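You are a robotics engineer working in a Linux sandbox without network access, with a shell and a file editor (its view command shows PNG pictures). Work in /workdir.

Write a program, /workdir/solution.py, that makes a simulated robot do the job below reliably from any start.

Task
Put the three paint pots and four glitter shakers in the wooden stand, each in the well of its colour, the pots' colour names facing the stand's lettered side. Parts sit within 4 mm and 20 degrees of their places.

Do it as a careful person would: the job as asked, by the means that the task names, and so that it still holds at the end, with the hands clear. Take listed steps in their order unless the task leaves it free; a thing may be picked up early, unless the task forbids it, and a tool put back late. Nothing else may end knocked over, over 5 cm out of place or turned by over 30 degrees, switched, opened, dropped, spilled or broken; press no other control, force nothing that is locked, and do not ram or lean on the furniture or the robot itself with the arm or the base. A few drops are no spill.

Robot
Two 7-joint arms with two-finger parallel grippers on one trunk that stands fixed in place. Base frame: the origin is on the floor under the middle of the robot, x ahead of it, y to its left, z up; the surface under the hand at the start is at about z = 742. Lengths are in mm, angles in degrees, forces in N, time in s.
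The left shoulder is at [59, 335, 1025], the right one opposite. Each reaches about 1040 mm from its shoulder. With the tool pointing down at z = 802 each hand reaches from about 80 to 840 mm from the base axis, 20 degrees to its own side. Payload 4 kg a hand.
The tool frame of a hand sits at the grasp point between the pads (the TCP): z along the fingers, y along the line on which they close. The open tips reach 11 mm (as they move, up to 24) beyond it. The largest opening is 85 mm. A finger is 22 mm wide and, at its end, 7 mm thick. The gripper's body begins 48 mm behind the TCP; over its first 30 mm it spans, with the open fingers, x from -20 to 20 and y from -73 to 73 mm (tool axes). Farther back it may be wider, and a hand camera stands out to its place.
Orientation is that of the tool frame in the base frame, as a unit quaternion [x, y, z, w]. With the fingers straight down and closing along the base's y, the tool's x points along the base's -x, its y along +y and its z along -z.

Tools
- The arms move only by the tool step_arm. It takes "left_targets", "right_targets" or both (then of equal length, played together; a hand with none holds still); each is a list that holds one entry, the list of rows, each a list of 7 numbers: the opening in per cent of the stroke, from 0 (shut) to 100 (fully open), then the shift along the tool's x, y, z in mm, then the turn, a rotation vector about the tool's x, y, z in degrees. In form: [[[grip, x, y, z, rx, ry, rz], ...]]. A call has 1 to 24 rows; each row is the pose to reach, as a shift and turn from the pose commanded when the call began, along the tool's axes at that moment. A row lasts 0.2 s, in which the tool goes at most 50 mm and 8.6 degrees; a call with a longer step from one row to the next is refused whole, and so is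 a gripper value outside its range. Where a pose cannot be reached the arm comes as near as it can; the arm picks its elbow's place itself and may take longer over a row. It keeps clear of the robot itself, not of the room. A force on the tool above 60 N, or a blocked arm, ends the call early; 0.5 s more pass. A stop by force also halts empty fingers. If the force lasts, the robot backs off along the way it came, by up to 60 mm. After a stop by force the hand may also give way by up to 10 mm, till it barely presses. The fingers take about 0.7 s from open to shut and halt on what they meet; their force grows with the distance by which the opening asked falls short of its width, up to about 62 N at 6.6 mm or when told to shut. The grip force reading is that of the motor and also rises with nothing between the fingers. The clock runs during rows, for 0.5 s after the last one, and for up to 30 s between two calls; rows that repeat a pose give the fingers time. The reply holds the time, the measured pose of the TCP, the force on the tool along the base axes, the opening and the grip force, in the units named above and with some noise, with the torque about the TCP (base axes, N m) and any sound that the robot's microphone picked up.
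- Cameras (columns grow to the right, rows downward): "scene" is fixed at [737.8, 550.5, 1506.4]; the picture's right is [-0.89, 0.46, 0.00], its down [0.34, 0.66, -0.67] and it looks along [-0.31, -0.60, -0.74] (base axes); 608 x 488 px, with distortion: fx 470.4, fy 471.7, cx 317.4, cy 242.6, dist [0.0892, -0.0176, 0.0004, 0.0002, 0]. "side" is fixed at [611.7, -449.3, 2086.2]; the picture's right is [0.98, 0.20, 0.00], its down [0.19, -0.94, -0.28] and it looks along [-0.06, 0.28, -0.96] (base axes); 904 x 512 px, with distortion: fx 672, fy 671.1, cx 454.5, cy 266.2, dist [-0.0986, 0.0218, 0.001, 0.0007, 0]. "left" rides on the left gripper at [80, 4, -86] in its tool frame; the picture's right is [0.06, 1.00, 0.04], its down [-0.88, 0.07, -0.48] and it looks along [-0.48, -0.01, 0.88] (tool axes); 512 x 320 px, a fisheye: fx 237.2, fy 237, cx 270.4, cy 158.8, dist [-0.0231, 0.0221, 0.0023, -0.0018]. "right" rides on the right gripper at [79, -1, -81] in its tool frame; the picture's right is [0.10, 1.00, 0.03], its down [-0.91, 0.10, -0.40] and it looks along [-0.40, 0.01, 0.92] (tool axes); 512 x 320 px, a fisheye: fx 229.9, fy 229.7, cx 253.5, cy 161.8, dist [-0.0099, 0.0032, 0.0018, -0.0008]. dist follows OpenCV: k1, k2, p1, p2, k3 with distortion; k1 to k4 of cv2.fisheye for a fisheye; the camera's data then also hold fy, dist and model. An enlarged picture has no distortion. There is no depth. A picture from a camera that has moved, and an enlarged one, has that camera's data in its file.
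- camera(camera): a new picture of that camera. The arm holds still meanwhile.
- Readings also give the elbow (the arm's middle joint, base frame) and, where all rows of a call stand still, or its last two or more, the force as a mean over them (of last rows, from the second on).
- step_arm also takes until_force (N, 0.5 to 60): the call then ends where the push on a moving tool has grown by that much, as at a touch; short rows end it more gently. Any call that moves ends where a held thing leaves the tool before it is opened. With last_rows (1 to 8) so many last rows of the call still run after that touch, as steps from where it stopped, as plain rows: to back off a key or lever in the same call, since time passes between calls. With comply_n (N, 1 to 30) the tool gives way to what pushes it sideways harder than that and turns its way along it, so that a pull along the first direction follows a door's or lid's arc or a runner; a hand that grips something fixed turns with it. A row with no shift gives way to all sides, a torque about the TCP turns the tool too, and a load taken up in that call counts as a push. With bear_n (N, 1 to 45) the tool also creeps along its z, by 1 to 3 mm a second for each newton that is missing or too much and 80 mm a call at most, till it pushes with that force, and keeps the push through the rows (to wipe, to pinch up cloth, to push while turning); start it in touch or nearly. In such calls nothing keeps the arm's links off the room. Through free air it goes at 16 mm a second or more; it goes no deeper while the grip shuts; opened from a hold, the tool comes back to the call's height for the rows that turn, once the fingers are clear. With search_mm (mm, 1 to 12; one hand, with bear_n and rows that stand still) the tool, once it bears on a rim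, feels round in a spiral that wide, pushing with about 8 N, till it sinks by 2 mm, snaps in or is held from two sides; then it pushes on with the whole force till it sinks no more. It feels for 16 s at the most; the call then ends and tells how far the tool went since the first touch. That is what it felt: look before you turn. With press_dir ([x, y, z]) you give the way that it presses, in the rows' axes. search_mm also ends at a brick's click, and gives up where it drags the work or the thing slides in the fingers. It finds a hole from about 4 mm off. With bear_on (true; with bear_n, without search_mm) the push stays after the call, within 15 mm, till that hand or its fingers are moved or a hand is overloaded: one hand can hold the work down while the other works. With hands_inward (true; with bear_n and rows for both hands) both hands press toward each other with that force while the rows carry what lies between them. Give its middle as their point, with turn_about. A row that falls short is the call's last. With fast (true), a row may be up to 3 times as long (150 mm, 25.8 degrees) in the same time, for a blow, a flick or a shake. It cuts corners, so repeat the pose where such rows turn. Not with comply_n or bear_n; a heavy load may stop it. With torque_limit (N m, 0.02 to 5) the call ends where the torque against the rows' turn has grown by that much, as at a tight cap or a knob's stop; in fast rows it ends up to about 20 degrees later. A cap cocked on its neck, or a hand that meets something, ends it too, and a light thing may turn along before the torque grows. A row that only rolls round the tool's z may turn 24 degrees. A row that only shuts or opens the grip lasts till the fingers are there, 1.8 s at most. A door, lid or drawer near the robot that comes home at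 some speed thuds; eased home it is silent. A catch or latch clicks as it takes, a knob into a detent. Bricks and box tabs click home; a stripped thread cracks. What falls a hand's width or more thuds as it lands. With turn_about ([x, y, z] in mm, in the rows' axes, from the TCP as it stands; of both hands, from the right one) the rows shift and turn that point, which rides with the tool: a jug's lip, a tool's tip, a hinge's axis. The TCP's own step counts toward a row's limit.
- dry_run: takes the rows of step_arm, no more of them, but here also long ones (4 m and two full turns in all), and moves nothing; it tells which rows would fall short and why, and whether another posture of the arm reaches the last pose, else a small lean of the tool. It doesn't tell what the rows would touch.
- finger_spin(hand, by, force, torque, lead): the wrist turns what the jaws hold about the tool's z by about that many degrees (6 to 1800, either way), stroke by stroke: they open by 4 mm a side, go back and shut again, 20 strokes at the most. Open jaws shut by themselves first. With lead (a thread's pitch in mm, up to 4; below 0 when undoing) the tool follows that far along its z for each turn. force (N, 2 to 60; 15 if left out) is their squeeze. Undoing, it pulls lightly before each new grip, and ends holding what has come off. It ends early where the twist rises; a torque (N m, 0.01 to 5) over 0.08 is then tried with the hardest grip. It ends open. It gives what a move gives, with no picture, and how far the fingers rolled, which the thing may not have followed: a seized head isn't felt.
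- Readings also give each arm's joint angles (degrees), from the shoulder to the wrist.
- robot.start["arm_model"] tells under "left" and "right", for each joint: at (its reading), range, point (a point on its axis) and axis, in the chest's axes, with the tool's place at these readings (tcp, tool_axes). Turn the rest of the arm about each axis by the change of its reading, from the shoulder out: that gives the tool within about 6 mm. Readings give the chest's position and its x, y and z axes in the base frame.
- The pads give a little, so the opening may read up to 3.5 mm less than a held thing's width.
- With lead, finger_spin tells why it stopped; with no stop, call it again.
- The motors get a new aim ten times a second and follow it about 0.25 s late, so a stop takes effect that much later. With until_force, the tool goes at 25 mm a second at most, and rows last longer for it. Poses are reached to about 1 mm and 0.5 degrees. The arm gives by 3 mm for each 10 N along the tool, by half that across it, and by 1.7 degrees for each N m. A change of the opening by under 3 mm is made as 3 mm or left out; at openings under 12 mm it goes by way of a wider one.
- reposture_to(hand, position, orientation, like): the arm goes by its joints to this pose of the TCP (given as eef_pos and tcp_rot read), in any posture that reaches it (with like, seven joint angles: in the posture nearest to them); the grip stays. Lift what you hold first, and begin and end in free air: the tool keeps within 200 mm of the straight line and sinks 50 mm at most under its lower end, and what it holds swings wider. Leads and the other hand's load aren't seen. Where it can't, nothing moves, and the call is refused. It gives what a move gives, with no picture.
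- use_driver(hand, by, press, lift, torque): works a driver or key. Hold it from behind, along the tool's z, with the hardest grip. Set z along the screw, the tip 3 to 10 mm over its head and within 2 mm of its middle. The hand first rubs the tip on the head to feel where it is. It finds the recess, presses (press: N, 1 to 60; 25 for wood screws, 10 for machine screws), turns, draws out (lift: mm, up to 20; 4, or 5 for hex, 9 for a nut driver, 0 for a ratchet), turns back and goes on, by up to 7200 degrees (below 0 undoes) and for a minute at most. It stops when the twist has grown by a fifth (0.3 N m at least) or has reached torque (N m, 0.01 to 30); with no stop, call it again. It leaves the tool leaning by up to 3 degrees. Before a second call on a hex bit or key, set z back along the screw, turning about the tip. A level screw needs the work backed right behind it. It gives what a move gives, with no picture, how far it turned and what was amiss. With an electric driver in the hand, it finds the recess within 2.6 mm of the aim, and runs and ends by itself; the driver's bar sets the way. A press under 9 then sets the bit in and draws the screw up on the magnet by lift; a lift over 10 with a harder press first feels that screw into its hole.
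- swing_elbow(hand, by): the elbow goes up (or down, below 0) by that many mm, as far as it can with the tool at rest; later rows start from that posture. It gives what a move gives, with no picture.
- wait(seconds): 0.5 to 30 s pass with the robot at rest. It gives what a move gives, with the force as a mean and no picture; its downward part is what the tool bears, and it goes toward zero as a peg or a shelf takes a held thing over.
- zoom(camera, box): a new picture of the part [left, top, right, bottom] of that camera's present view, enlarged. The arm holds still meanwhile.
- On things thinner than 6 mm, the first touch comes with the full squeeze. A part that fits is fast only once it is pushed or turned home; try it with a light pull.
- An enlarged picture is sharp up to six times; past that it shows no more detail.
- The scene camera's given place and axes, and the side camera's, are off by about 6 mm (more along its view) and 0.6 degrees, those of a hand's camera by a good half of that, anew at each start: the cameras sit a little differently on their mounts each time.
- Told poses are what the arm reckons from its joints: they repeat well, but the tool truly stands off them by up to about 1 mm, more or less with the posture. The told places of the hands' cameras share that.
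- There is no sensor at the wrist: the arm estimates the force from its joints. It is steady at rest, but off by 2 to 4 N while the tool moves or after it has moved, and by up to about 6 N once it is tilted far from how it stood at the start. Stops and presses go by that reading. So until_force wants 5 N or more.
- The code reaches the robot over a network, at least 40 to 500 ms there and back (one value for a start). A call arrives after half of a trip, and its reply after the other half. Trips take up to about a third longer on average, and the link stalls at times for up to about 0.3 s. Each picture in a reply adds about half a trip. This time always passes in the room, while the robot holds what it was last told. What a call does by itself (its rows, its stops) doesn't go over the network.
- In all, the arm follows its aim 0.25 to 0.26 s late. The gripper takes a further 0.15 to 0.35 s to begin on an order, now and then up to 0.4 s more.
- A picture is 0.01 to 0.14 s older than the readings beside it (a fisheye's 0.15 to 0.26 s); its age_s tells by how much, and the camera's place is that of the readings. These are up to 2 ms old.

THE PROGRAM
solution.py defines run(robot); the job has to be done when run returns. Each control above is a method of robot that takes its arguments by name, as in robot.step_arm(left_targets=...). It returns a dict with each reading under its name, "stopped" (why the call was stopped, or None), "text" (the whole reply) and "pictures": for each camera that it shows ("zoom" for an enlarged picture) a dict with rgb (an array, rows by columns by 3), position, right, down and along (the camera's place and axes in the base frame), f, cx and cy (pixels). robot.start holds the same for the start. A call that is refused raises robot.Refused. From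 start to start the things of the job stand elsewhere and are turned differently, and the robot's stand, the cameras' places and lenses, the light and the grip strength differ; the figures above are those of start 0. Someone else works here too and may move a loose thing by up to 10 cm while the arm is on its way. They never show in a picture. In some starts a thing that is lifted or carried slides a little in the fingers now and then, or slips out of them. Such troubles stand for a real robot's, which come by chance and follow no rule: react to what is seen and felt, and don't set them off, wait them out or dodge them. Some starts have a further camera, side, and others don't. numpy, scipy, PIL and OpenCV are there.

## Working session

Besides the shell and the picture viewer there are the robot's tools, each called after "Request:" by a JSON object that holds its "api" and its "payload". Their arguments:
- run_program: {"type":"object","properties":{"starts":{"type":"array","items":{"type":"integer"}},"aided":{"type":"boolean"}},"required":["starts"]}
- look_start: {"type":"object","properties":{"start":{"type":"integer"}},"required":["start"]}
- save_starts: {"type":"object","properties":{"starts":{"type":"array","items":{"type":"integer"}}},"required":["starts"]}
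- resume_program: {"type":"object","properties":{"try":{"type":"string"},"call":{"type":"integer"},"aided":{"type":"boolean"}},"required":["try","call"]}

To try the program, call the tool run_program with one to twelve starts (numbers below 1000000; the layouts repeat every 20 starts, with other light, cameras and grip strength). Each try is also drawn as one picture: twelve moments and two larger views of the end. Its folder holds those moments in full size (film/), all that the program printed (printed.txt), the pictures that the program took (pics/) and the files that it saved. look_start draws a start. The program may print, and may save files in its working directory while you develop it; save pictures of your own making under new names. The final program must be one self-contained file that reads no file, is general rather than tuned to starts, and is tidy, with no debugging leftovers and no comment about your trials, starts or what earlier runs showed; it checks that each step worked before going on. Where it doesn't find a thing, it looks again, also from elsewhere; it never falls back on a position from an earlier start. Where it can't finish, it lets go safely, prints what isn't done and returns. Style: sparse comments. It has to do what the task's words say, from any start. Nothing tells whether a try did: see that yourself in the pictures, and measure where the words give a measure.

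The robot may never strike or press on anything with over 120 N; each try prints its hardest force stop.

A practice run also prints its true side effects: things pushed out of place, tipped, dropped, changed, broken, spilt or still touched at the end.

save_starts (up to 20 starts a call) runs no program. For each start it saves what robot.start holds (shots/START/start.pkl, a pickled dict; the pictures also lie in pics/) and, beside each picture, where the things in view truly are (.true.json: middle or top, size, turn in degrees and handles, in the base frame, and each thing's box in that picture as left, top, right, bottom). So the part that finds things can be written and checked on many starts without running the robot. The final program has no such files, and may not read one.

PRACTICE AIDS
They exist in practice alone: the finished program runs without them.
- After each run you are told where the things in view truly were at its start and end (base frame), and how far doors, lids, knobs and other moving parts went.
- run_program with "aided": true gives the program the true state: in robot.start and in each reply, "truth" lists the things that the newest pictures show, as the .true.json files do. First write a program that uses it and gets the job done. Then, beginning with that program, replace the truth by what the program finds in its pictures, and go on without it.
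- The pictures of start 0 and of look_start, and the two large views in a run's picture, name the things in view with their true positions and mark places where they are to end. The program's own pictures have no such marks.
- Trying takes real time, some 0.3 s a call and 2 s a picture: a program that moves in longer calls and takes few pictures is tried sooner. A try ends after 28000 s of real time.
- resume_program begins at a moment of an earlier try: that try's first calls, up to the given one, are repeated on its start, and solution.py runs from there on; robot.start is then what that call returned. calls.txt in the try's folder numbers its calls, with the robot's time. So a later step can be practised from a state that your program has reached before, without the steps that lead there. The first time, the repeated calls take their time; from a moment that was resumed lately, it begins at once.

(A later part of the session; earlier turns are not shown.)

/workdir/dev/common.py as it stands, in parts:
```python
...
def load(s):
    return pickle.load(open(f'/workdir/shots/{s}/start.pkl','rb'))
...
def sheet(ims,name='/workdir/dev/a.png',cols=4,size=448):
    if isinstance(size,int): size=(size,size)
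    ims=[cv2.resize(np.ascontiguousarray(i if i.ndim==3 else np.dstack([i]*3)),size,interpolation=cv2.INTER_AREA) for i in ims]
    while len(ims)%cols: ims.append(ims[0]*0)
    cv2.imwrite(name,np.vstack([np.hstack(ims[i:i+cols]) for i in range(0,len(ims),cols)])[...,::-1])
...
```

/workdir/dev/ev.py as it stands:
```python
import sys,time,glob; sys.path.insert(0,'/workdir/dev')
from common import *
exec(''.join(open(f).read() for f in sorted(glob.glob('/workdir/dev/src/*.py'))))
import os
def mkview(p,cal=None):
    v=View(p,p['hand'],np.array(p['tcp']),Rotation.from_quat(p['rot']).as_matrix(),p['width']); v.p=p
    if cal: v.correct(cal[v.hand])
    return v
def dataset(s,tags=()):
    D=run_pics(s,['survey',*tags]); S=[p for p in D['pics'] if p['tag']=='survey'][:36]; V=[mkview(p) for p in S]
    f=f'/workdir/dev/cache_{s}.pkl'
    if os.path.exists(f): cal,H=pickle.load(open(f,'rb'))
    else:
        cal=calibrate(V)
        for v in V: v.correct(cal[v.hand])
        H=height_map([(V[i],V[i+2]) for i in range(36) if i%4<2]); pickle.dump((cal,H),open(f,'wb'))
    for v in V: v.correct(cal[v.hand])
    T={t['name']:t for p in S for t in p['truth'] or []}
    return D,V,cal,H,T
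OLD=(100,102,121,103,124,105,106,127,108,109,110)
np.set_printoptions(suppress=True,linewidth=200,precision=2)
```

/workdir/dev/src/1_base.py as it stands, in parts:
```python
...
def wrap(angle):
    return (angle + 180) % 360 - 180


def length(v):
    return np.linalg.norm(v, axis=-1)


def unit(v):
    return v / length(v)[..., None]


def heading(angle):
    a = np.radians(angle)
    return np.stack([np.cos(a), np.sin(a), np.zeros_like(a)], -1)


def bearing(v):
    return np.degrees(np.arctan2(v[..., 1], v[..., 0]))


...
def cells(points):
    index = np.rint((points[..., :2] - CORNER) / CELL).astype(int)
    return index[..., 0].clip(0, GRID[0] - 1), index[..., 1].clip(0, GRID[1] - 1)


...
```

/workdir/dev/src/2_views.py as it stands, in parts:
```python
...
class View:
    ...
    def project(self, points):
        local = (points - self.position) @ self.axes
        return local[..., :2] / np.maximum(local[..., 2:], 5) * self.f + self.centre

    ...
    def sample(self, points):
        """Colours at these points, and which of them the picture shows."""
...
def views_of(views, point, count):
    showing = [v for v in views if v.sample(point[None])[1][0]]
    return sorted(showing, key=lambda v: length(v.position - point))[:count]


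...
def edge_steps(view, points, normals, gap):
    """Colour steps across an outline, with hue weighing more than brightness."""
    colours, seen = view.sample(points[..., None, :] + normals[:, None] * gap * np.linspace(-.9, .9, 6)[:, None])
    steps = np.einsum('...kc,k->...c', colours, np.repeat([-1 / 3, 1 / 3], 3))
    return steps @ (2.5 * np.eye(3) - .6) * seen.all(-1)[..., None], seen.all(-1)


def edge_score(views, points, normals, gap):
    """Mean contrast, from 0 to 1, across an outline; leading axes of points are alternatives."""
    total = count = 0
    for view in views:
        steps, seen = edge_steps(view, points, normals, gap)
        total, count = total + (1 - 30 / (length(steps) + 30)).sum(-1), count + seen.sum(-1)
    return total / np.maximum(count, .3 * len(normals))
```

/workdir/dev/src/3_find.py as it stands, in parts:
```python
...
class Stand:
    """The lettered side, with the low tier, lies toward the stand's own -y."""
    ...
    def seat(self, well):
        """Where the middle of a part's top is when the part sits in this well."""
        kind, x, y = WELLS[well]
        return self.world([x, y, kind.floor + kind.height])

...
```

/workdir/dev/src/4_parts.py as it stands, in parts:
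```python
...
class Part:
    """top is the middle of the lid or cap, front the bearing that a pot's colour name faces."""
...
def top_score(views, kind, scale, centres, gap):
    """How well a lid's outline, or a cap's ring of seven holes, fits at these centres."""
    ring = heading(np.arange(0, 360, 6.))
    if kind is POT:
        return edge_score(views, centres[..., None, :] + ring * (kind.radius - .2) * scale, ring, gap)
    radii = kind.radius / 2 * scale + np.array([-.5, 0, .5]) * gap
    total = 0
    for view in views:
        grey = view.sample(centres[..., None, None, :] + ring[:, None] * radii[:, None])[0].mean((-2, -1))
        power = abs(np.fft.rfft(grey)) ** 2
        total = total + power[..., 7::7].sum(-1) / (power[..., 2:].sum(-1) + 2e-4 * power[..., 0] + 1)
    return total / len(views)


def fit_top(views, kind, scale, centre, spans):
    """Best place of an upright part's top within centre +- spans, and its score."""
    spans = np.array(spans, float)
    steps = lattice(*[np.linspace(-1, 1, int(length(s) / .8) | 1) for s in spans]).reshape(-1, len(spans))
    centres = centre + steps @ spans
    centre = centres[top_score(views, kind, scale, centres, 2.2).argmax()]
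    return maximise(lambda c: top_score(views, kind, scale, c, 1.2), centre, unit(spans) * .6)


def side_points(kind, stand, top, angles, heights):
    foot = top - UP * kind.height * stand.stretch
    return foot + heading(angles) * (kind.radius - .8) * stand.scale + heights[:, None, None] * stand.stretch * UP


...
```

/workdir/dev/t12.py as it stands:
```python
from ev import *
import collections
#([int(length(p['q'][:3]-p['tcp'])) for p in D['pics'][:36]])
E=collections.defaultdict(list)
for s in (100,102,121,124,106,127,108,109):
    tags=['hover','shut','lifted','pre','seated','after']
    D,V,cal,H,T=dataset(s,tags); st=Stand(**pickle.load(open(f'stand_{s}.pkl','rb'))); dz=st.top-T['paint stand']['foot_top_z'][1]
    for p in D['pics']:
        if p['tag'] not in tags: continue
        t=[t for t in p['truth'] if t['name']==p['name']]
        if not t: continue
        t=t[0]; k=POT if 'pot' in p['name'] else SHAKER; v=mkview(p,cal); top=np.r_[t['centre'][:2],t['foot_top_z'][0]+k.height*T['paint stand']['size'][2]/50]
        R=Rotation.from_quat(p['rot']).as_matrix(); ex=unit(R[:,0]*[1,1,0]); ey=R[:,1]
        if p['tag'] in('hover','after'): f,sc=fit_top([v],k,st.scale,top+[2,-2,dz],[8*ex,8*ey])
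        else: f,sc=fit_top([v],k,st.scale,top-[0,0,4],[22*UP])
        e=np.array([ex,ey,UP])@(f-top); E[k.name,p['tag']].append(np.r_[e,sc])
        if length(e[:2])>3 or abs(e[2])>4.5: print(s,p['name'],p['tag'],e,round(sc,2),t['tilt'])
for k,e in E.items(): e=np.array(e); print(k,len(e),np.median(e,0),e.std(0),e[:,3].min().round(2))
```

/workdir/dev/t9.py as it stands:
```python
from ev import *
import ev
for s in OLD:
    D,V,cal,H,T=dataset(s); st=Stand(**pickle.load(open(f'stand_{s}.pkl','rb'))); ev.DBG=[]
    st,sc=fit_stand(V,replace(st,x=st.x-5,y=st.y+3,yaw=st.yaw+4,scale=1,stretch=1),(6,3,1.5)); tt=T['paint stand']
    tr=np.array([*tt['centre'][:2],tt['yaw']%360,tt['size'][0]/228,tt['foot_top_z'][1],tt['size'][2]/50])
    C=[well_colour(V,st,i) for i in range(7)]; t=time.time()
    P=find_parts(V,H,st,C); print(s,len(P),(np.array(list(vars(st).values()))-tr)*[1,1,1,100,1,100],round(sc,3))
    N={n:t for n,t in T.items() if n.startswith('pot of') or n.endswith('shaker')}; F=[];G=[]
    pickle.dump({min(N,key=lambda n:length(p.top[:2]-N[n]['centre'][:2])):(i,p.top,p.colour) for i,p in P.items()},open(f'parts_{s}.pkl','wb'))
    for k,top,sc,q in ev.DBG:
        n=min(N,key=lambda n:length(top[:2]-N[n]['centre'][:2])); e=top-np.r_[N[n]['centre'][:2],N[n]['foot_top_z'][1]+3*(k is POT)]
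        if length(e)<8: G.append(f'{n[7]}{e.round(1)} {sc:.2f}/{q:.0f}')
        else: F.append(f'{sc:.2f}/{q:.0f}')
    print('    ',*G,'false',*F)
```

```bash
cd /workdir/dev; python3 - <<'E'
s=open('t12.py').read()
s=s.replace("[22*UP]","[22*UP,2.5*ey]")
open('t12.py','w').write(s)
f='src/2_views.py'; s=open(f).read()
s=s[:s.index("def edge_score")]+'''def edge_score(views, points, normals, gap, near_weight=1.):
    """Mean contrast, from 0 to 1, across an outline; leading axes of points are alternatives."""
    total = count = 0
    for view in views:
        steps, seen = edge_steps(view, points, normals, gap)
        weight = seen * np.where(((view.position - points) * normals).sum(-1) > 0, near_weight, 1)
        total, count = total + (weight * (1 - 30 / (length(steps) + 30))).sum(-1), count + weight.sum(-1)
    return total / np.maximum(count, .3 * len(normals))


'''
open(f,'w').write(s)
f='src/4_parts.py'; s=open(f).read()
s=s.replace("scale, ring, gap)\n    radii","scale, ring, gap, .15)\n    radii"); open(f,'w').write(s)
E
python3 t12.py | tail -30; python3 t9.py | grep false | cut -c1-110
```

```text
127 pot of white paint seated [-0.   -1.16 -8.67] 0.18 0
127 pot of red paint shut [ -0.     3.74 -19.35] 0.31 0
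127 pot of red paint lifted [ -0.     0.14 -14.33] 0.28 0
127 pot of red paint pre [  0.     2.97 -23.27] 0.26 0
127 pot of red paint seated [ -0.    -5.57 -19.95] 0.29 0
127 pot of purple paint shut [ -0.    -1.98 -15.68] 0.2 0
127 pot of purple paint lifted [ -0.    -1.88 -12.33] 0.2 0
127 pot of purple paint pre [  0.    -1.94 -22.7 ] 0.23 0
127 pot of purple paint seated [  0.    -0.05 -20.1 ] 0.24 0
127 gold glitter shaker pre [ 0.   -0.78  6.24] 0.32 0
108 pot of white paint shut [  0.    -0.38 -22.26] 0.23 0
108 pot of white paint lifted [  0.    -0.39 -22.48] 0.25 0
108 pot of white paint pre [ -0.     0.13 -21.47] 0.2 0
108 pot of white paint seated [  0.    -2.23 -22.99] 0.2 0
109 pot of red paint pre [  0.     2.19 -24.14] 0.26 0
109 pot of red paint seated [  0.     1.58 -28.51] 0.31 0
109 pot of purple paint pre [ -0.     2.36 -25.62] 0.26 0
109 pot of purple paint seated [  0.     3.65 -26.01] 0.32 0
('pot', 'hover') 20 [0.03 0.3  0.33 0.74] [0.92 0.47 0.8  0.05] 0.63
('pot', 'shut') 20 [  0.     0.03 -13.44   0.3 ] [0.   1.88 9.42 0.18] 0.16
('pot', 'lifted') 20 [  0.     0.05 -11.69   0.31] [0.   1.65 9.89 0.19] 0.18
('pot', 'pre') 20 [  0.     0.17 -16.37   0.26] [ 0.    1.66 11.15  0.2 ] 0.17
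('pot', 'seated') 20 [  0.     0.36 -14.31   0.29] [ 0.    1.99 11.79  0.2 ] 0.18
('pot', 'after') 20 [0.04 0.17 0.33 0.7 ] [2.56 0.8  0.8  0.06] 0.56
('shaker', 'hover') 31 [-0.25  0.16  0.45  0.96] [0.6  0.57 0.82 0.02] 0.9
('shaker', 'shut') 31 [0.   0.12 0.56 0.91] [0.   0.43 1.63 0.04] 0.8
('shaker', 'lifted') 31 [-0.    0.04  0.48  0.92] [0.   0.43 1.23 0.04] 0.79
('shaker', 'pre') 31 [-0.    0.12  0.63  0.91] [0.   0.5  1.53 0.11] 0.32
('shaker', 'seated') 31 [0.   0.02 0.57 0.91] [0.   0.46 2.43 0.13] 0.17
('shaker', 'after') 31 [-0.02 -0.24  0.44  0.98] [0.57 0.6  0.82 0.02] 0.93
     w[ 0.  -0.9 -1.9] 0.63/72 p[ 0.7  0.  -2.4] 0.46/29 r[ 0.1 -0.8 -2.3] 0.56/59 false 0.16/-0 0.18/-2 0.36/
     r[-1.3 -0.4  0.5] 0.60/71 w[-0.3 -0.8  2. ] 0.62/44 p[-1.1 -0.9  0.8] 0.50/43 false 0.23/-0 0.22/-0 0.21/
     w[-1.3 -0.   0.7] 0.72/83 p[0.2 0.7 2.8] 0.48/26 r[-0.3 -0.3  0.5] 0.62/53 false 0.34/-2 0.26/-0 0.24/-1 
     r[-0.5  0.3  0.7] 0.53/51 p[-0.2 -1.3  0.3] 0.47/17 w[ 0.5 -0.4  2.6] 0.58/44 false 0.13/-1
     r[-0.8  0.3 -0.7] 0.58/37 p[-0.3  0.   0.1] 0.50/30 w[ 0.4 -0.2  0.8] 0.68/70 false 0.21/1
     p[-0.4  0.5  1.4] 0.45/21 w[-0.4  0.5  0.6] 0.69/71 r[-0.8  0.1  0.4] 0.53/33 false 0.28/0 0.17/-1 0.26/-
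     w[ 0.7  0.2 -0.1] 0.72/75 p[-0.5 -1.2 -0.2] 0.48/35 r[-0.5 -1.5 -1. ] 0.53/48 false 0.23/-1 0.32/-1 0.29/
     r[ 0.6  0.4 -1.3] 0.54/50 w[ 0.4 -0.7 -0.1] 0.64/69 p[ 0.9 -0.8 -0.2] 0.46/27 false 0.27/-0 0.28/-0 0.19/
     p[-0.3  0.3  1.7] 0.51/27 w[-0.4  0.5  2.9] 0.71/81 r[0.7 1.6 0.6] 0.57/61 false 0.18/-1 0.28/-1 0.19/-1 
     w[ 0.5 -0.2  0.4] 0.64/61 r[ 0.2 -0.4 -0.1] 0.52/39 p[ 0.6 -1.4  0.1] 0.43/26 false 0.22/-1 0.24/-0 0.25/
     w[-0.1  0.6  1.2] 0.62/58 p[0.4 0.3 0.2] 0.51/31 r[-0.3  0.6 -0.2] 0.55/56 false 0.19/-0 0.23/-0 0.22/-2 
```

```bash
cd /workdir/dev; cat > t14.py <<'E'
from ev import *
ims=[]
for s in (127,108):
    D,V,cal,H,T=dataset(s,['shut','pre'])
    for p in D['pics']:
        if p['tag']=='shut' and 'pot' in p['name'] or p['tag']=='pre' and 'gold' in p['name']:
            t=[t for t in p['truth'] if t['name']==p['name']][0]; v=mkview(p,cal); k=POT if 'pot' in p['name'] else SHAKER
            top=np.r_[t['centre'][:2],t['foot_top_z'][0]+k.height*T['paint stand']['size'][2]/50]
            im=v.image.astype(np.uint8); cv2.drawContours(im,cv2.findContours(1-v.free,cv2.RETR_LIST,1)[0],-1,(0,255,255),1)
            for u in v.project(top+heading(np.arange(0,360,12.))*t['size'][0]/2): cv2.circle(im,tuple(u.astype(int)),2,(0,255,0),-1)
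            ims.append(im)
sheet(ims,cols=4,size=400)
E
python3 t14.py
```

```text
(no output)
```

View /workdir/dev/a.png

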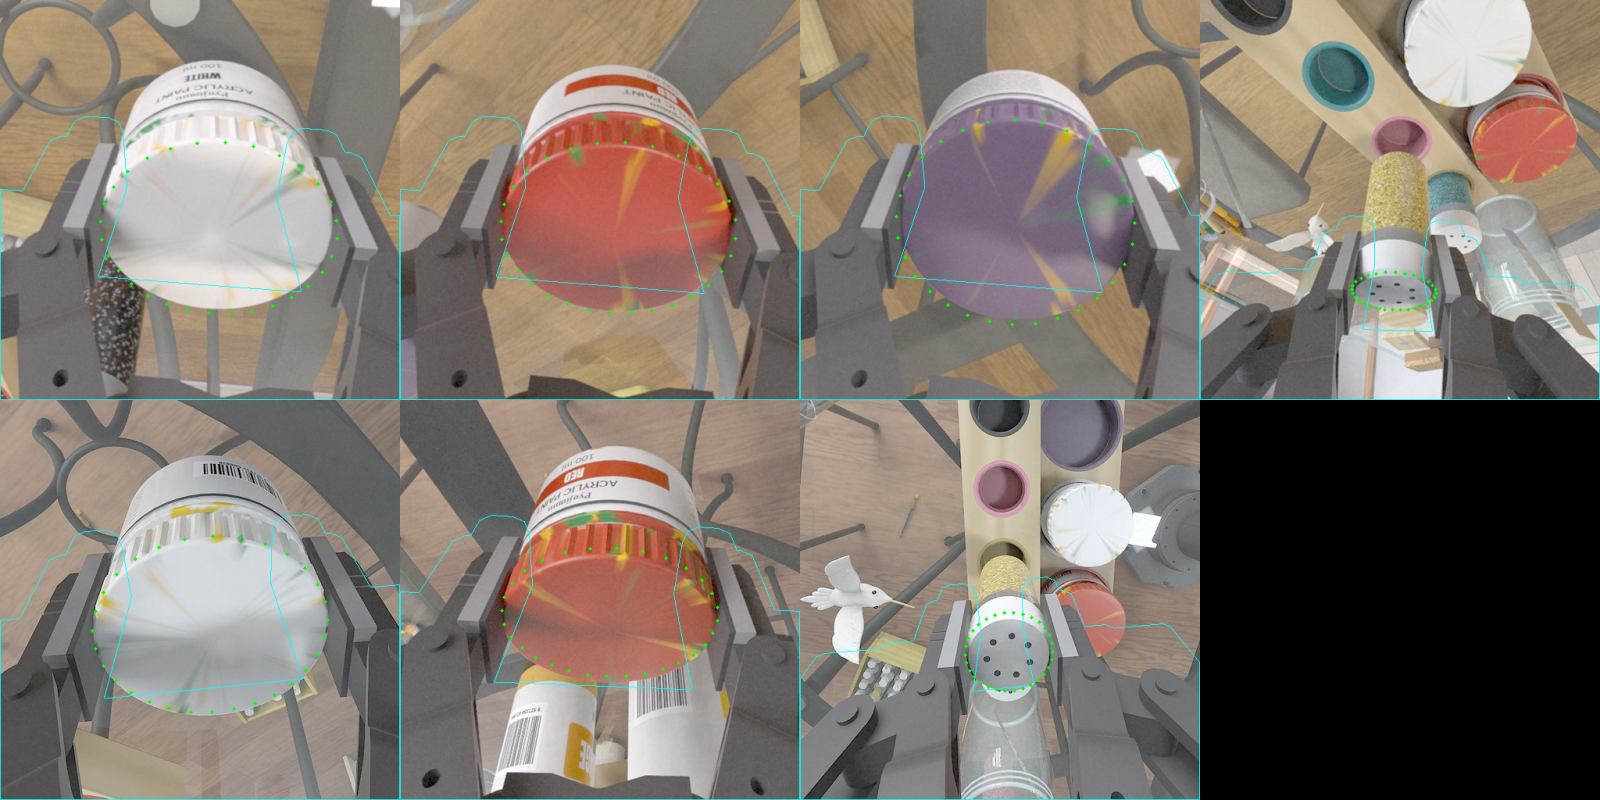

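```bash
cd /workdir/dev; sed -i 's/v=mkview(p,cal); top/v=mkview(p,cal); v.free[:]=1; top/' t12.py; python3 t12.py | tail -22; echo 3D; sed 's/\[22\*UP,2.5\*ey\]/[22*UP,2.5*ey,5*ex]/' t12.py > t12b.py; python3 t12b.py | grep "^('pot"
```

```text
100 black glitter shaker seated [ 0.   -0.17 13.  ] 0.17 0
121 pot of red paint after [-8.49  0.93  0.59] 0.57 14
121 pink glitter shaker shut [ 0.   -0.33  6.17] 0.93 0
121 pink glitter shaker lifted [ 0.   -0.74  4.78] 0.92 0
121 pink glitter shaker pre [ 0.   -0.04  5.03] 0.95 0
106 pot of red paint after [-7.78 -2.67  0.08] 0.56 15
127 gold glitter shaker pre [ 0.   -0.78  6.24] 0.32 0
('pot', 'hover') 20 [0.03 0.3  0.33 0.74] [0.92 0.47 0.8  0.05] 0.63
('pot', 'shut') 20 [0.   0.2  0.47 0.64] [0.   0.56 1.21 0.06] 0.54
('pot', 'lifted') 20 [0.   0.2  0.41 0.64] [0.   0.37 0.99 0.06] 0.49
('pot', 'pre') 20 [ 0.   -0.09  0.71  0.64] [0.   0.4  1.07 0.07] 0.56
('pot', 'seated') 20 [-0.    0.11  0.55  0.68] [0.   0.52 1.28 0.06] 0.54
('pot', 'after') 20 [0.04 0.17 0.33 0.7 ] [2.56 0.8  0.8  0.06] 0.56
('shaker', 'hover') 31 [-0.25  0.16  0.45  0.96] [0.6  0.57 0.82 0.02] 0.9
('shaker', 'shut') 31 [0.   0.12 0.56 0.91] [0.   0.43 1.63 0.04] 0.8
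('shaker', 'lifted') 31 [-0.    0.04  0.48  0.92] [0.   0.43 1.23 0.04] 0.79
('shaker', 'pre') 31 [-0.    0.12  0.63  0.91] [0.   0.5  1.53 0.11] 0.32
('shaker', 'seated') 31 [0.   0.02 0.57 0.91] [0.   0.46 2.43 0.13] 0.17
('shaker', 'after') 31 [-0.02 -0.24  0.44  0.98] [0.57 0.6  0.82 0.02] 0.93
3D
('pot', 'hover') 20 [0.03 0.3  0.33 0.74] [0.92 0.47 0.8  0.05] 0.63
('pot', 'shut') 20 [-0.8   0.19 -0.    0.66] [1.58 0.54 1.23 0.06] 0.54
('pot', 'lifted') 20 [-1.11  0.19  0.02  0.64] [1.88 0.36 1.55 0.06] 0.51
('pot', 'pre') 20 [-0.62 -0.06 -0.    0.66] [1.   0.36 1.23 0.07] 0.56
('pot', 'seated') 20 [-1.17  0.04 -0.25  0.69] [1.2  0.51 1.48 0.06] 0.55
('pot', 'after') 20 [0.04 0.17 0.33 0.7 ] [2.56 0.8  0.8  0.06] 0.56
```

```bash
cd /workdir/dev; sed -i 's/int(length(s) \/ .8) | 1/2 * int(length(s) \/ 1.5) + 3/' src/4_parts.py
cat > src/5_scene.py <<'E'
# ---------------------------------------------------------------- the pots' labels

LABEL_ANGLES, LABEL_ROWS = np.arange(0, 360, 2.), np.arange(7, 32.)
# from and to angle (0 is the colour name), from and to height, darkness
LABEL_PRINT = [(-11, 11, 15, 20, .3), (-28, 28, 24, 27, .15), (-14, 14, 29, 31, .1), (-13, 13, 8, 10, .1),
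               (95, 152, 11, 20, .25), (-168, -80, 8, 31, .04)]
LABEL_BAND = (-62, 62, 14, 21, .35)


def label_pattern(colour):
    pattern = np.zeros((len(LABEL_ROWS), len(LABEL_ANGLES)))
    banded = colour.min() < 165
    for a0, a1, z0, z1, ink in [LABEL_BAND] * int(banded) + LABEL_PRINT:
        pattern[np.ix_((LABEL_ROWS >= z0) & (LABEL_ROWS <= z1), (LABEL_ANGLES - a0) % 360 <= a1 - a0)] = ink
    return ndimage.gaussian_filter(pattern, (2, 1), mode=('nearest', 'wrap'))


def in_sight(points, eye, heights):
    path = points[..., None, :] + unit(eye - points)[..., None, :] * np.arange(10, 220, 4)[:, None]
    return (heights[cells(path)] < path[..., 2]).all(-1)


def read_label(views, stand, pot, heights):
    """The bearing of the colour name, how well the print matches, and how well each side was seen."""
    points = side_points(POT, stand, pot.top, LABEL_ANGLES, LABEL_ROWS)
    ink, weight = 0, np.full(points.shape[:2], 1e-12)
    for view in views:
        colours, seen = view.sample(points)
        paper = cv2.dilate(cv2.blur(colours, (3, 3)), np.ones((17, 1)))
        ray = view.position - points
        detail = (unit(ray) * heading(LABEL_ANGLES)).sum(-1) - .2
        w = seen * in_sight(points, view.position, heights) * (detail.clip(0) * min(view.f, 900) / length(ray)) ** 2
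        ink, weight = ink + w * (1 - (colours / (paper + 1)).min(-1)).clip(0, .4), weight + w
    ink, weight = ink / weight, np.minimum(weight / .15, 1)
    ink = ndimage.gaussian_filter1d(ink * weight, 1.5, 0) / ndimage.gaussian_filter1d(weight, 1.5, 0)
    pattern, matches = label_pattern(pot.colour), []
    for shift in range(len(LABEL_ANGLES)):
        c = np.cov(ink.ravel(), np.roll(pattern, shift, 1).ravel(), aweights=weight.ravel())
        matches.append(c[0, 1] / np.sqrt((c[0, 0] + 1e-4) * (c[1, 1] + 1e-4)))
    DBG.append((np.array(matches),ink,weight))
    return LABEL_ANGLES[np.argmax(matches)], max(matches), weight.mean(0)


# ---------------------------------------------------------------- the scene and its free space

class Scene:
    """The stand and the parts as exact shapes, everything else as measured heights."""

    def __init__(self, views, heights, stand, parts):
        self.views, self.stand, self.parts = views, stand, parts
        self.table = stand.z(0)
        known = np.maximum(stand.heights(margin=10), self.discs(parts.values(), margin=10))
        others = np.where(heights < np.maximum(known, self.table) + 12, 0, heights).astype(np.float32)
        cross = cv2.getStructuringElement(cv2.MORPH_CROSS, (3, 3))
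        self.others = cv2.dilate(cv2.erode(others, np.ones((3, 3))), cross)

    def discs(self, parts, margin=0):
        heights = np.zeros(GRID, np.float32)
        for part in sorted(parts, key=lambda p: p.top[2]):
            heights[length(PLACES - part.top[:2]) < part.kind.radius * self.stand.scale + margin] = part.top[2]
        return heights

    def heights(self, without=None):
        parts = [part for well, part in self.parts.items() if well != without]
        return np.maximum.reduce([self.others, self.stand.heights(), self.discs(parts)])


E
cat >> ev.py <<'E'
DBG=[]
def scene_of(s,tags=()):
    D,V,cal,H,T=dataset(s,tags); st=Stand(**pickle.load(open(f'/workdir/dev/stand_{s}.pkl','rb'))); PP=pickle.load(open(f'/workdir/dev/parts_{s}.pkl','rb'))
    sc=Scene(V,H,st,{i:Part(WELLS[i][0],top,col,(T[n]['yaw']-90)%360) for n,(i,top,col) in PP.items()}); sc.names={i:n for n,(i,_,_) in PP.items()}
    return D,cal,T,sc
E
cat > t15.py <<'E'
from ev import *
ims=[]
def rep(vs,sc,p,H,tr):
    a,m,w=read_label(vs,sc.stand,p,H); M,ink,W=DBG[-1]; o=M[abs(wrap(LABEL_ANGLES-a))>24].max()
    ims.append((np.dstack([ink*600,ink*600,ink*600+(1-W)*120])).clip(0,255).astype(np.uint8)[::-1])
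    return f'{wrap(a-tr):4.0f} {m:.2f} {o:.2f} c{w.mean():.2f}|'
for s in (100,102,121,124,106,127,108,109):
    D,cal,T,sc=scene_of(s,['label','final']); H=sc.heights(); fin=D['pics'][-1]; TF={t['name']:t for t in fin['truth']}
    for i in range(3):
        n=sc.names[i]; p=sc.parts[i]; L=[mkview(q,cal) for q in D['pics'] if q['tag']=='label' and q['name']==n]; S=views_of(sc.views,p.top,20)
        out=[rep(S,sc,p,H,p.front),rep(S+L,sc,p,H,p.front)]
        if n in TF and TF[n]['foot_top_z'][0]-sc.table>4:
            t=TF[n]; out.append(rep([mkview(fin,cal)],sc,replace(p,top=np.r_[t['centre'][:2],sc.stand.seat(0)[2]]),sc.stand.heights(),t['yaw']-90))
        else: ims.append(ims[-1]*0)
        print(s,n[7],int(p.colour.min()),len(L),*out)
sheet(ims,cols=6,size=(300,60))
E
python3 t15.py
```

```text
100 r 98 4   -1 0.88 0.62 c0.39|   -1 0.87 0.57 c0.94|    4 0.73 0.72 c0.27|
100 w 230 4    0 0.54 0.17 c0.52|   -2 0.52 0.17 c0.93| -106 0.59 0.45 c0.26|
100 p 134 2    2 0.45 0.23 c0.37|    2 0.84 0.56 c0.70| -158 0.71 0.71 c0.26|
102 r 77 4    0 0.46 0.11 c0.15|    0 0.75 0.45 c0.93|  -92 0.63 0.50 c0.26|
102 w 206 4    0 0.38 0.27 c0.58|    0 0.36 0.13 c1.00| -117 0.36 0.26 c0.25|
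102 p 131 4    2 0.56 0.39 c0.31|    0 0.76 0.45 c0.96| -159 0.55 0.40 c0.26|
121 r 87 4 -158 0.71 0.71 c0.46|   -2 0.72 0.44 c0.95|
121 w 208 4   -2 0.47 0.16 c0.53|    0 0.56 0.16 c0.99| -110 0.33 0.19 c0.26|
121 p 128 0    1 0.50 0.15 c0.58|    1 0.50 0.15 c0.58|
124 r 96 2    0 0.85 0.63 c0.44|    0 0.90 0.68 c0.55|
124 w 210 4    4 0.38 0.13 c0.23|    0 0.54 0.23 c0.94| -114 0.52 0.50 c0.26|
124 p 126 4    3 0.59 0.53 c0.30|   -1 0.69 0.41 c0.97| -159 0.69 0.62 c0.27|
106 r 87 4   -1 0.68 0.60 c0.35|   -1 0.76 0.50 c0.90|
106 w 208 4    0 0.60 0.21 c0.47|    0 0.55 0.16 c0.98|   -2 0.52 0.42 c0.26|
106 p 114 4    1 0.59 0.38 c0.27|   -1 0.73 0.45 c0.93|
127 r 88 4    1 0.77 0.73 c0.34|    1 0.87 0.58 c0.93|  -88 0.75 0.75 c0.28|
127 w 225 4    0 0.66 0.36 c0.65|    0 0.58 0.17 c0.97|    2 0.45 0.44 c0.27|
127 p 124 2  -91 0.65 0.56 c0.19|  -93 0.69 0.56 c0.52|   -2 0.84 0.80 c0.28|
108 r 96 4    1 0.58 0.27 c0.28|    1 0.65 0.45 c0.94|  -91 0.72 0.56 c0.26|
108 w 218 4   -2 0.37 0.15 c0.62|    0 0.26 0.06 c1.00| -115 0.43 0.31 c0.26|
108 p 123 2    1 0.43 0.13 c0.19|    1 0.48 0.19 c0.53|
109 r 95 4    0 0.75 0.59 c0.54|    0 0.79 0.48 c0.99|  -88 0.65 0.57 c0.26|
109 w 201 4    2 0.62 0.28 c0.17|    0 0.56 0.14 c0.78| -122 0.52 0.38 c0.25|
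109 p 123 4    0 0.70 0.63 c0.36|    0 0.76 0.51 c0.90| -160 0.73 0.70 c0.26|
```

View /workdir/dev/a.png

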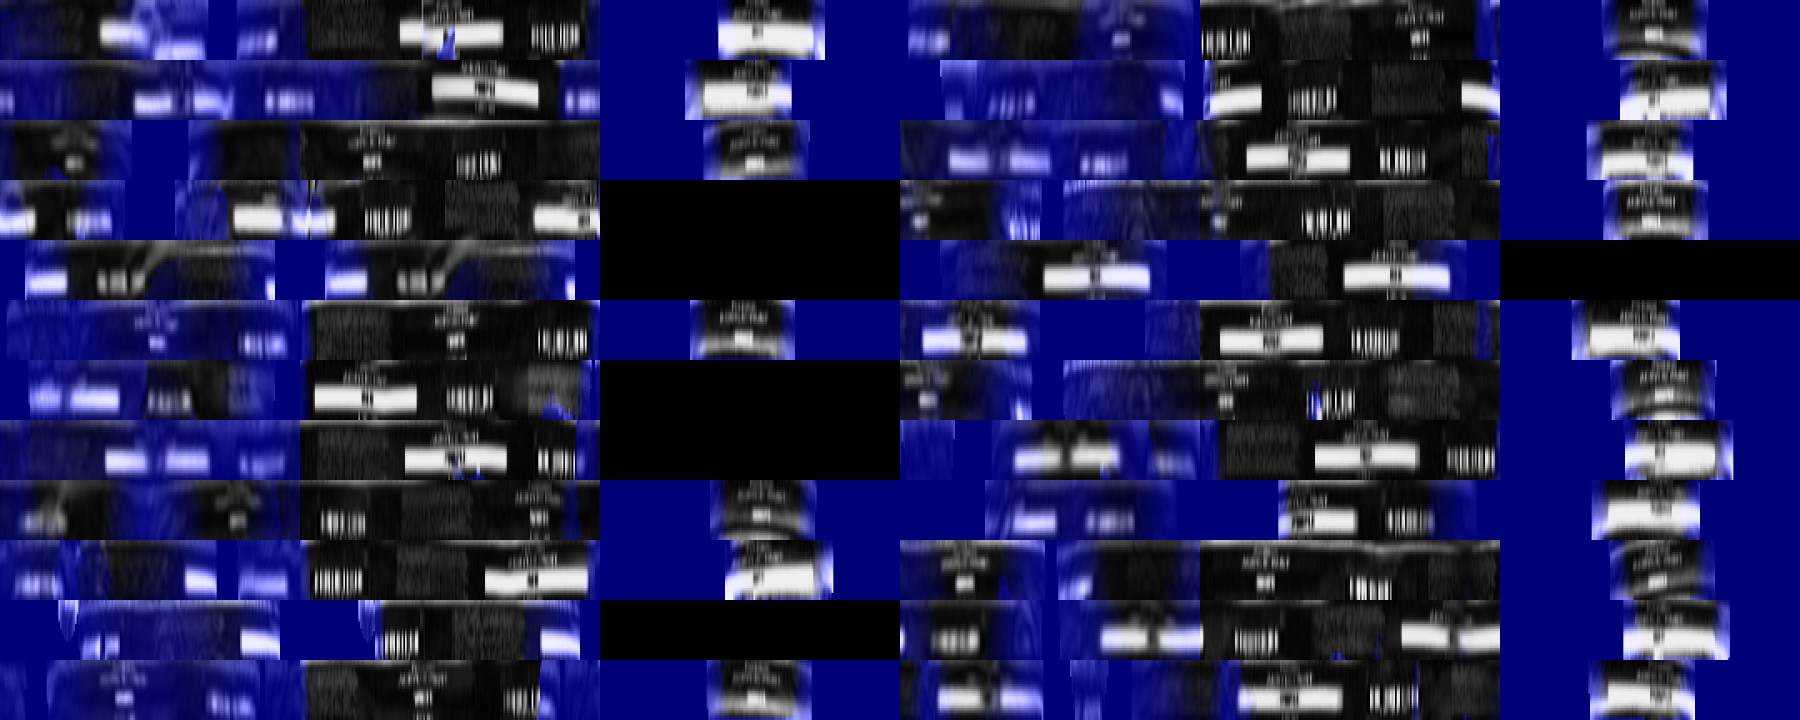

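```bash
cd /workdir/dev; python3 - <<'E'
f='src/5_scene.py'; s=open(f).read()
a=s.index("LABEL_ANGLES, LABEL_ROWS"); b=s.index("# ---------------------------------------------------------------- the scene")
s=s[:a]+'''LABEL_ANGLES, LABEL_ROWS = np.arange(0, 360, 2.), np.arange(8, 31.)
# from and to angle (0 is the colour name), from and to height, darkness
LABEL_PRINT = [(-11, 11, 15, 20, .24), (-28, 28, 24, 27, .15), (-14, 14, 29, 31, .1), (-13, 13, 8, 10, .08),
               (95, 152, 11, 20, .19), (-168, -80, 8, 31, .04)]
LABEL_BAND = (-62, 62, 14, 22, .38)


def label_pattern(colour):
    pattern = np.zeros((len(LABEL_ROWS), len(LABEL_ANGLES)))
    band_shows = colour.min() < 165
    for a0, a1, z0, z1, ink in [LABEL_BAND] * int(band_shows) + LABEL_PRINT:
        pattern[np.ix_((LABEL_ROWS >= z0) & (LABEL_ROWS <= z1), (LABEL_ANGLES - a0) % 360 <= a1 - a0)] = ink
    return pattern


def soften(strip):
    return ndimage.gaussian_filter(strip, 1.5, mode=('nearest', 'wrap'))


def label_detail(stand, pot, eye, heights):
    """How well each spot of the label shows from this place."""
    points = side_points(POT, stand, pot.top, LABEL_ANGLES, LABEL_ROWS) + heading(LABEL_ANGLES) * 3
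    ray = unit(eye - points)
    path = points[..., None, :] + ray[..., None, :] * np.arange(0, 220, 5)[:, None]
    clear = (heights[cells(path)] < path[..., 2]).all(-1)
    return clear * (((ray * heading(LABEL_ANGLES)).sum(-1) - .2).clip(0) / length(eye - points)) ** 2


def read_label(views, stand, pot, heights):
    """The bearing of the colour name, its lead over other bearings, and how well each spot was seen."""
    points = side_points(POT, stand, pot.top, LABEL_ANGLES, LABEL_ROWS)
    ink, weight = 0, np.full(points.shape[:2], 1e-12)
    for view in views:
        colours, seen = view.sample(points)
        paper = cv2.dilate(cv2.blur(colours, (3, 3)), np.ones((17, 1)))
        w = seen * label_detail(stand, pot, view.position, heights) * min(view.f, 900) ** 2
        ink, weight = ink + w * (.98 - (colours / (paper + 1)).min(-1)).clip(0, .38), weight + w
    ink, weight = ink / weight, np.minimum(weight / .15, 1)
    pattern = label_pattern(pot.colour)
    misfit = np.array([(soften(weight * (ink - np.roll(pattern, shift, 1))) ** 2 / soften(weight)).sum()
                       for shift in range(len(LABEL_ANGLES))])
    front = LABEL_ANGLES[misfit.argmin()]
    DBG.append((misfit,ink,weight))
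    return front, (misfit[abs(wrap(LABEL_ANGLES - front)) > 14].min() - misfit.min()) / (misfit.min() + 1), weight


'''+s[b:]
open(f,'w').write(s)
s=open('t15.py').read()
s=s.replace("; o=M[abs(wrap(LABEL_ANGLES-a))>24].max()","; o=M.min()"); open('t15.py','w').write(s)
E
python3 t15.py
```

```text
100 r 98 4    1 1.79 2.26 c0.37|   -1 3.03 4.42 c0.93|    2 0.79 1.25 c0.18|
100 w 230 4   -2 0.43 2.17 c0.51|   -2 0.96 4.26 c0.92|    0 0.09 2.31 c0.17|
100 p 134 2    6 0.05 11.41 c0.35|    2 1.87 6.67 c0.69|   -2 1.09 1.65 c0.18|
102 r 77 4    8 0.07 1.36 c0.14|    0 0.75 18.11 c0.92|  -92 0.10 7.06 c0.18|
102 w 206 4    0 0.23 3.80 c0.57|    0 0.40 9.59 c1.00|  109 0.03 0.72 c0.17|
102 p 131 4    4 0.12 10.58 c0.29|   -2 0.78 20.00 c0.93| -155 0.06 5.27 c0.18|
121 r 87 4   -2 0.20 15.87 c0.44|   -2 0.69 18.80 c0.94|
121 w 208 4   -4 0.55 2.56 c0.51|    0 1.05 4.21 c0.99|  128 0.03 3.13 c0.17|
121 p 128 0   -1 0.41 9.18 c0.57|   -1 0.41 9.18 c0.57|
124 r 96 2    2 0.64 10.21 c0.43|    0 1.06 6.64 c0.55|
124 w 210 4    6 0.20 2.01 c0.22|    2 0.83 5.08 c0.93|    0 0.80 1.13 c0.18|
124 p 126 4    1 0.02 15.79 c0.29|    1 0.53 27.36 c0.96|   -1 0.73 3.85 c0.18|
106 r 87 4  -81 0.09 4.15 c0.33|   -1 0.66 19.71 c0.87|
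106 w 208 4    0 0.94 1.90 c0.45|    0 1.21 3.61 c0.97|   -2 0.44 2.57 c0.17|
106 p 114 4    3 0.18 7.90 c0.26|   -1 0.74 18.69 c0.89|
127 r 88 4   -1 0.09 11.58 c0.33|    1 1.62 9.13 c0.92|    2 0.81 1.52 c0.18|
127 w 225 4   -2 0.23 4.12 c0.63|    0 1.29 3.59 c0.97|    0 0.38 1.48 c0.18|
127 p 124 2  -91 0.30 2.32 c0.18|  -93 0.31 13.25 c0.51|   -2 0.97 1.02 c0.18|
108 r 96 4    5 0.25 2.20 c0.26|    3 0.28 30.14 c0.93|    1 0.23 4.93 c0.18|
108 w 218 4   -2 0.30 7.87 c0.60|    0 0.19 22.39 c1.00|  121 0.05 1.98 c0.17|
108 p 123 2    3 0.24 4.18 c0.18|    3 0.52 5.20 c0.53|
109 r 95 4    2 0.29 14.72 c0.53|    0 0.98 15.85 c0.98|   -2 0.23 6.82 c0.18|
109 w 201 4    4 0.22 0.92 c0.16|    0 1.09 2.69 c0.78|    0 0.32 1.27 c0.17|
109 p 123 4   -2 0.10 13.51 c0.34|   -2 0.45 18.15 c0.88|    0 0.28 4.28 c0.18|
```

```bash
cd /workdir/dev; cat > t16.py <<'E'
from ev import *
out=[]; acc={0:0,1:0}; W={0:0,1:0}
for s in (100,102,121,124,106,127,108,109):
    D,cal,T,sc=scene_of(s,['label']); st=sc.stand; o=[]
    for i in range(3):
        n=sc.names[i]; p=sc.parts[i]
        for q in D['pics']:
            if q['tag']!='label' or q['name']!=n: continue
            v=mkview(q,cal); top,score=fit_top([v],POT,st.scale,p.top,[[5,0,0],[0,5,0]])
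            a=bearing(v.position-top)+np.arange(-64,65,4.); rs=np.arange(27,30.6,.2); zs=np.arange(-23,-13,.2)
            P=top+heading(a)*rs[:,None,None,None]*st.scale+zs[:,None,None]*UP*st.stretch
            g=lambda d:v.sample(P+d*UP)[0].mean(-1)
            m=(np.minimum(g(1.1),g(-1.1))-g(0)).mean(-1); k=np.unravel_index(m.argmax(),m.shape); o.append([rs[k[0]],zs[k[1]],m.max(),length(top-p.top),score])
            A=p.front+np.arange(-180,180,1.); P=top+heading(A)*28.9*st.scale+np.arange(0,-53,-.5)[:,None,None]*UP*st.stretch
            c=v.sample(P)[0]; w=np.maximum(0,np.cos(np.radians(A-bearing(v.position-top))))**6*(m.max()>30)
            ink=1-(c/(cv2.dilate(cv2.blur(c,(5,5)),np.ones((34,1)))+1)).min(-1); b=int('white' not in n); acc[b]=acc[b]+ink*w; W[b]=W[b]+w
    o=np.array(o); print(s,np.median(o,0),o.std(0))
import matplotlib; matplotlib.use('Agg'); import matplotlib.pyplot as plt
f,ax=plt.subplots(2,1,figsize=(14,7))
for b in (0,1): plt.colorbar(ax[b].imshow(ndimage.gaussian_filter(acc[b]/W[b],(1,2)),extent=(-180,180,0,53),aspect='auto',vmin=0,vmax=.5,cmap='turbo'))
plt.tight_layout(); plt.savefig('a.png')
E
python3 t16.py
```

```text
100 [ 30.4  -19.6   63.84   1.93   0.76] [ 0.15  0.41 13.31  1.08  0.06]
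102 [ 30.3  -19.6   53.15   0.99   0.72] [ 0.94  1.68 20.13  2.76  0.24]
121 [ 30.4  -19.8   67.05   0.72   0.76] [ 0.24  0.49 16.46  0.97  0.03]
124 [ 30.4  -19.8   66.88   0.72   0.72] [0.11 0.18 8.65 0.5  0.04]
106 [ 30.4  -19.7   55.81   0.75   0.71] [ 1.02  2.48 18.74  2.    0.09]
127 [ 30.2  -19.6   51.66   0.53   0.74] [0.18 0.35 9.56 0.47 0.03]
108 [ 30.4  -19.7   78.86   1.06   0.75] [0.15 0.32 9.66 0.78 0.06]
109 [ 30.4  -19.4   56.97   0.54   0.7 ] [0.1  0.26 7.87 0.38 0.04]Traceback (most recent call last):
  File "/workdir/dev/t16.py", line 18, in <module>
    import matplotlib; matplotlib.use('Agg'); import matplotlib.pyplot as plt
    ^^^^^^^^^^^^^^^^^
ModuleNotFoundError: No module named 'matplotlib'
```

View /workdir/dev/a.png

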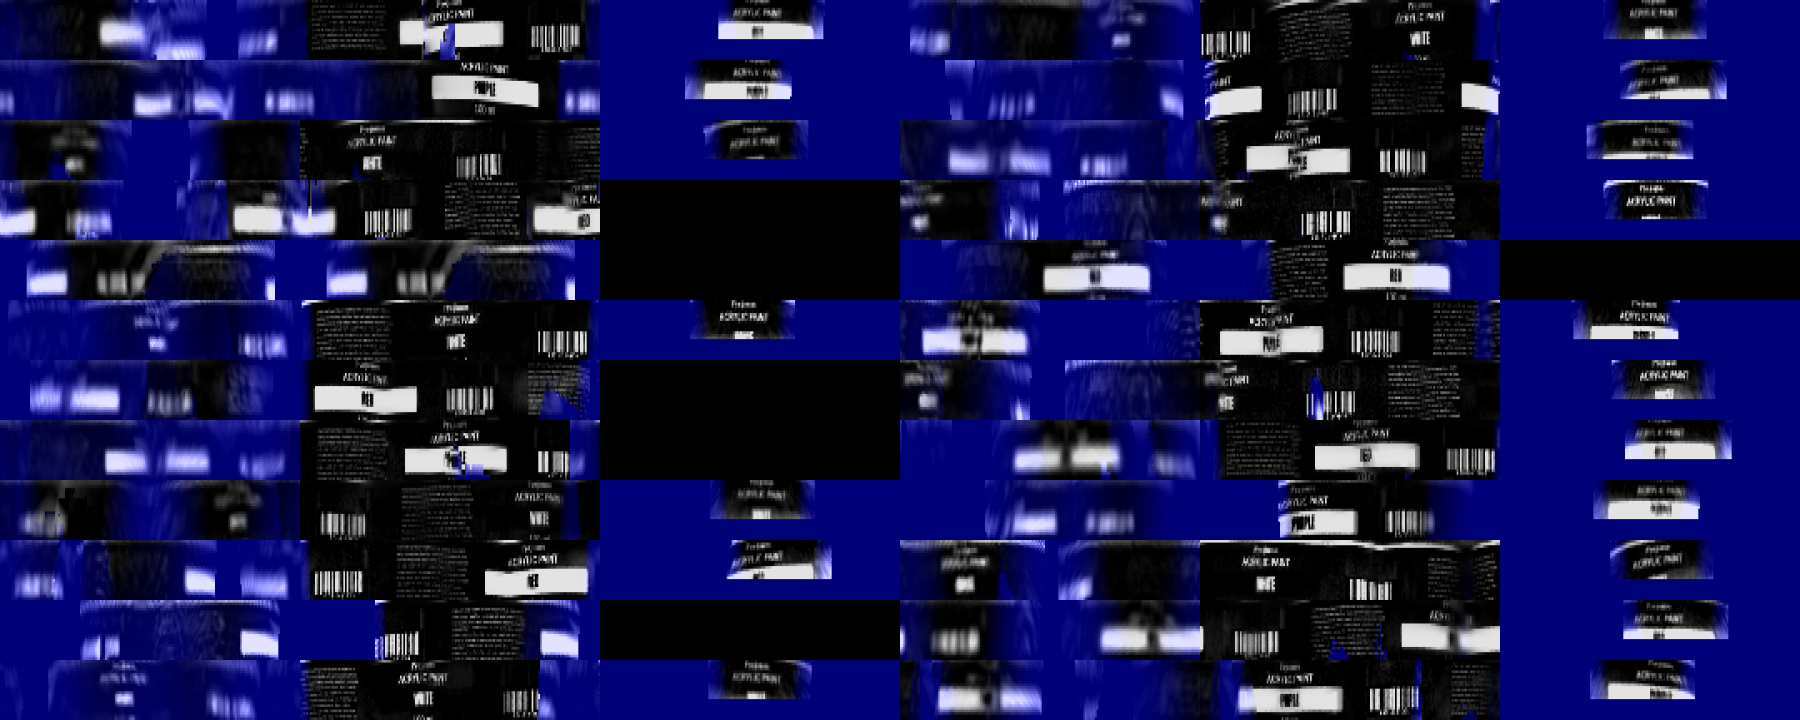

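```bash
cd /workdir/dev; python3 - <<'E'
s=open('t16.py').read()
s=s[:s.index('import matplotlib')].replace('28.9*','30.3*').replace("o=np.array(o); print(s,np.median(o,0),o.std(0))","pass")+'''
I=[acc[b]/W[b] for b in (0,1)]
for b in (0,1):
  for a0,a1 in ((-8,8),(18,26),(35,55),(100,148),(-160,-90),(70,88)):
    print(b,a0,a1,(I[b][::-1,180+a0:180+a1].mean(1).reshape(53,2).mean(1)[2:37]*100).round().astype(int))
  print((I[b][::-1][28:38].mean(0).reshape(90,4).mean(1)*100).round().astype(int).tolist())
'''
open('t16.py','w').write(s)
E
python3 t16.py
```

```text
0 -8 8 [33 18  6  3  7 14 15 13  5  2  2  3 22 37 40 39 35  9  0  2  3 14 15 16  7  6 20 26 14  9 36 43 14  5  2]
0 18 26 [31 16  6  3  3  3  3  3  3  3  2  1  1  1  1  1  1  1  1  2  3 17 25 25 11  5  5  5  5  6 35 42 12  3  4]
0 35 55 [32 16  6  3  3  3  3  3  3  3  2  1  1  1  1  1  1  1  1  3  3  3  3  3  4  5  5  5  5  6 36 45 12  4  4]
0 100 148 [35 18  6  5  5  5  4 11 16 18 25 26 25 25 25 25 25 12  0  3  3  3  3  3  3  5  6  6  7  8 36 44 14  6  4]
0 -160 -90 [37 18  4  2  2  2  2  8  7  5  9  3  9  3  7  2  4  5  1 10  4 11  4 10  7  9 16  8  8  8 36 46 14  6  3]
0 70 88 [40 17  5  3  3  3  3  3  2  2  2  2  2  2  2  2  2  2  2  2  2  2  2  2  2  5  6  7  7  7 32 50 15  6  3]
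[2, 2, 2, 3, 5, 6, 6, 5, 5, 5, 5, 4, 5, 4, 5, 5, 4, 6, 4, 4, 4, 5, 5, 4, 4, 2, 2, 2, 2, 2, 1, 1, 1, 1, 1, 1, 1, 1, 1, 1, 1, 1, 23, 41, 38, 29, 30, 27, 1, 1, 1, 1, 1, 1, 1, 1, 1, 1, 1, 1, 1, 2, 2, 2, 2, 2, 2, 2, 1, 18, 11, 34, 35, 21, 18, 40, 13, 24, 14, 25, 36, 34, 25, 14, 1, 3, 3, 3, 2, 2]
1 -8 8 [23  8  3  3 10 13 13  7  3 27 55 37 17 14 12 12 26 54 30  0  4 13 12 10  4 10 23 20  7 11 45 27  5 -1 11]
1 18 26 [22  9  3  2  2  2  2  2  4 26 57 63 63 63 64 63 64 62 36  5  6 20 24 19  7  5  6  5  5 11 43 29  6  0 14]
1 35 55 [22 11  4  3  3  3  4  3  3 20 47 54 54 55 55 55 54 53 34  6  2  3  3  2  3  4  4  4  4  9 38 29  6  0 12]
1 100 148 [28 13  5  4  4  3  5 10 14 20 25 25 25 25 25 25 22  7  1  3  3  3  3  3  4  5  5  5  5  9 38 34  8  1 11]
1 -160 -90 [19  6  3  2  2  2  7  7  6  8  5  8  4  6  3  3  4  1  7  6  9  7  7  9  7 12  8  4  4 16 43 25  5  1 22]
1 70 88 [32 18  6  3  3  3  3  3  2  2  2  2  2  2  2  2  2  2  2  2  2  2  2  2  3  5  4  4  4  8 36 36  9  1  7]
[2, 2, 2, 3, 4, 5, 4, 4, 4, 4, 4, 4, 5, 4, 4, 4, 4, 5, 4, 4, 4, 4, 4, 5, 4, 2, 3, 4, 3, 11, 62, 63, 62, 61, 62, 63, 63, 62, 62, 63, 63, 60, 42, 19, 6, 15, 24, 45, 61, 63, 63, 63, 61, 55, 55, 55, 54, 54, 54, 55, 24, 2, 2, 2, 2, 2, 2, 2, 1, 15, 24, 29, 22, 25, 30, 23, 27, 22, 24, 19, 24, 29, 33, 11, 1, 2, 2, 2, 2, 2]
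```

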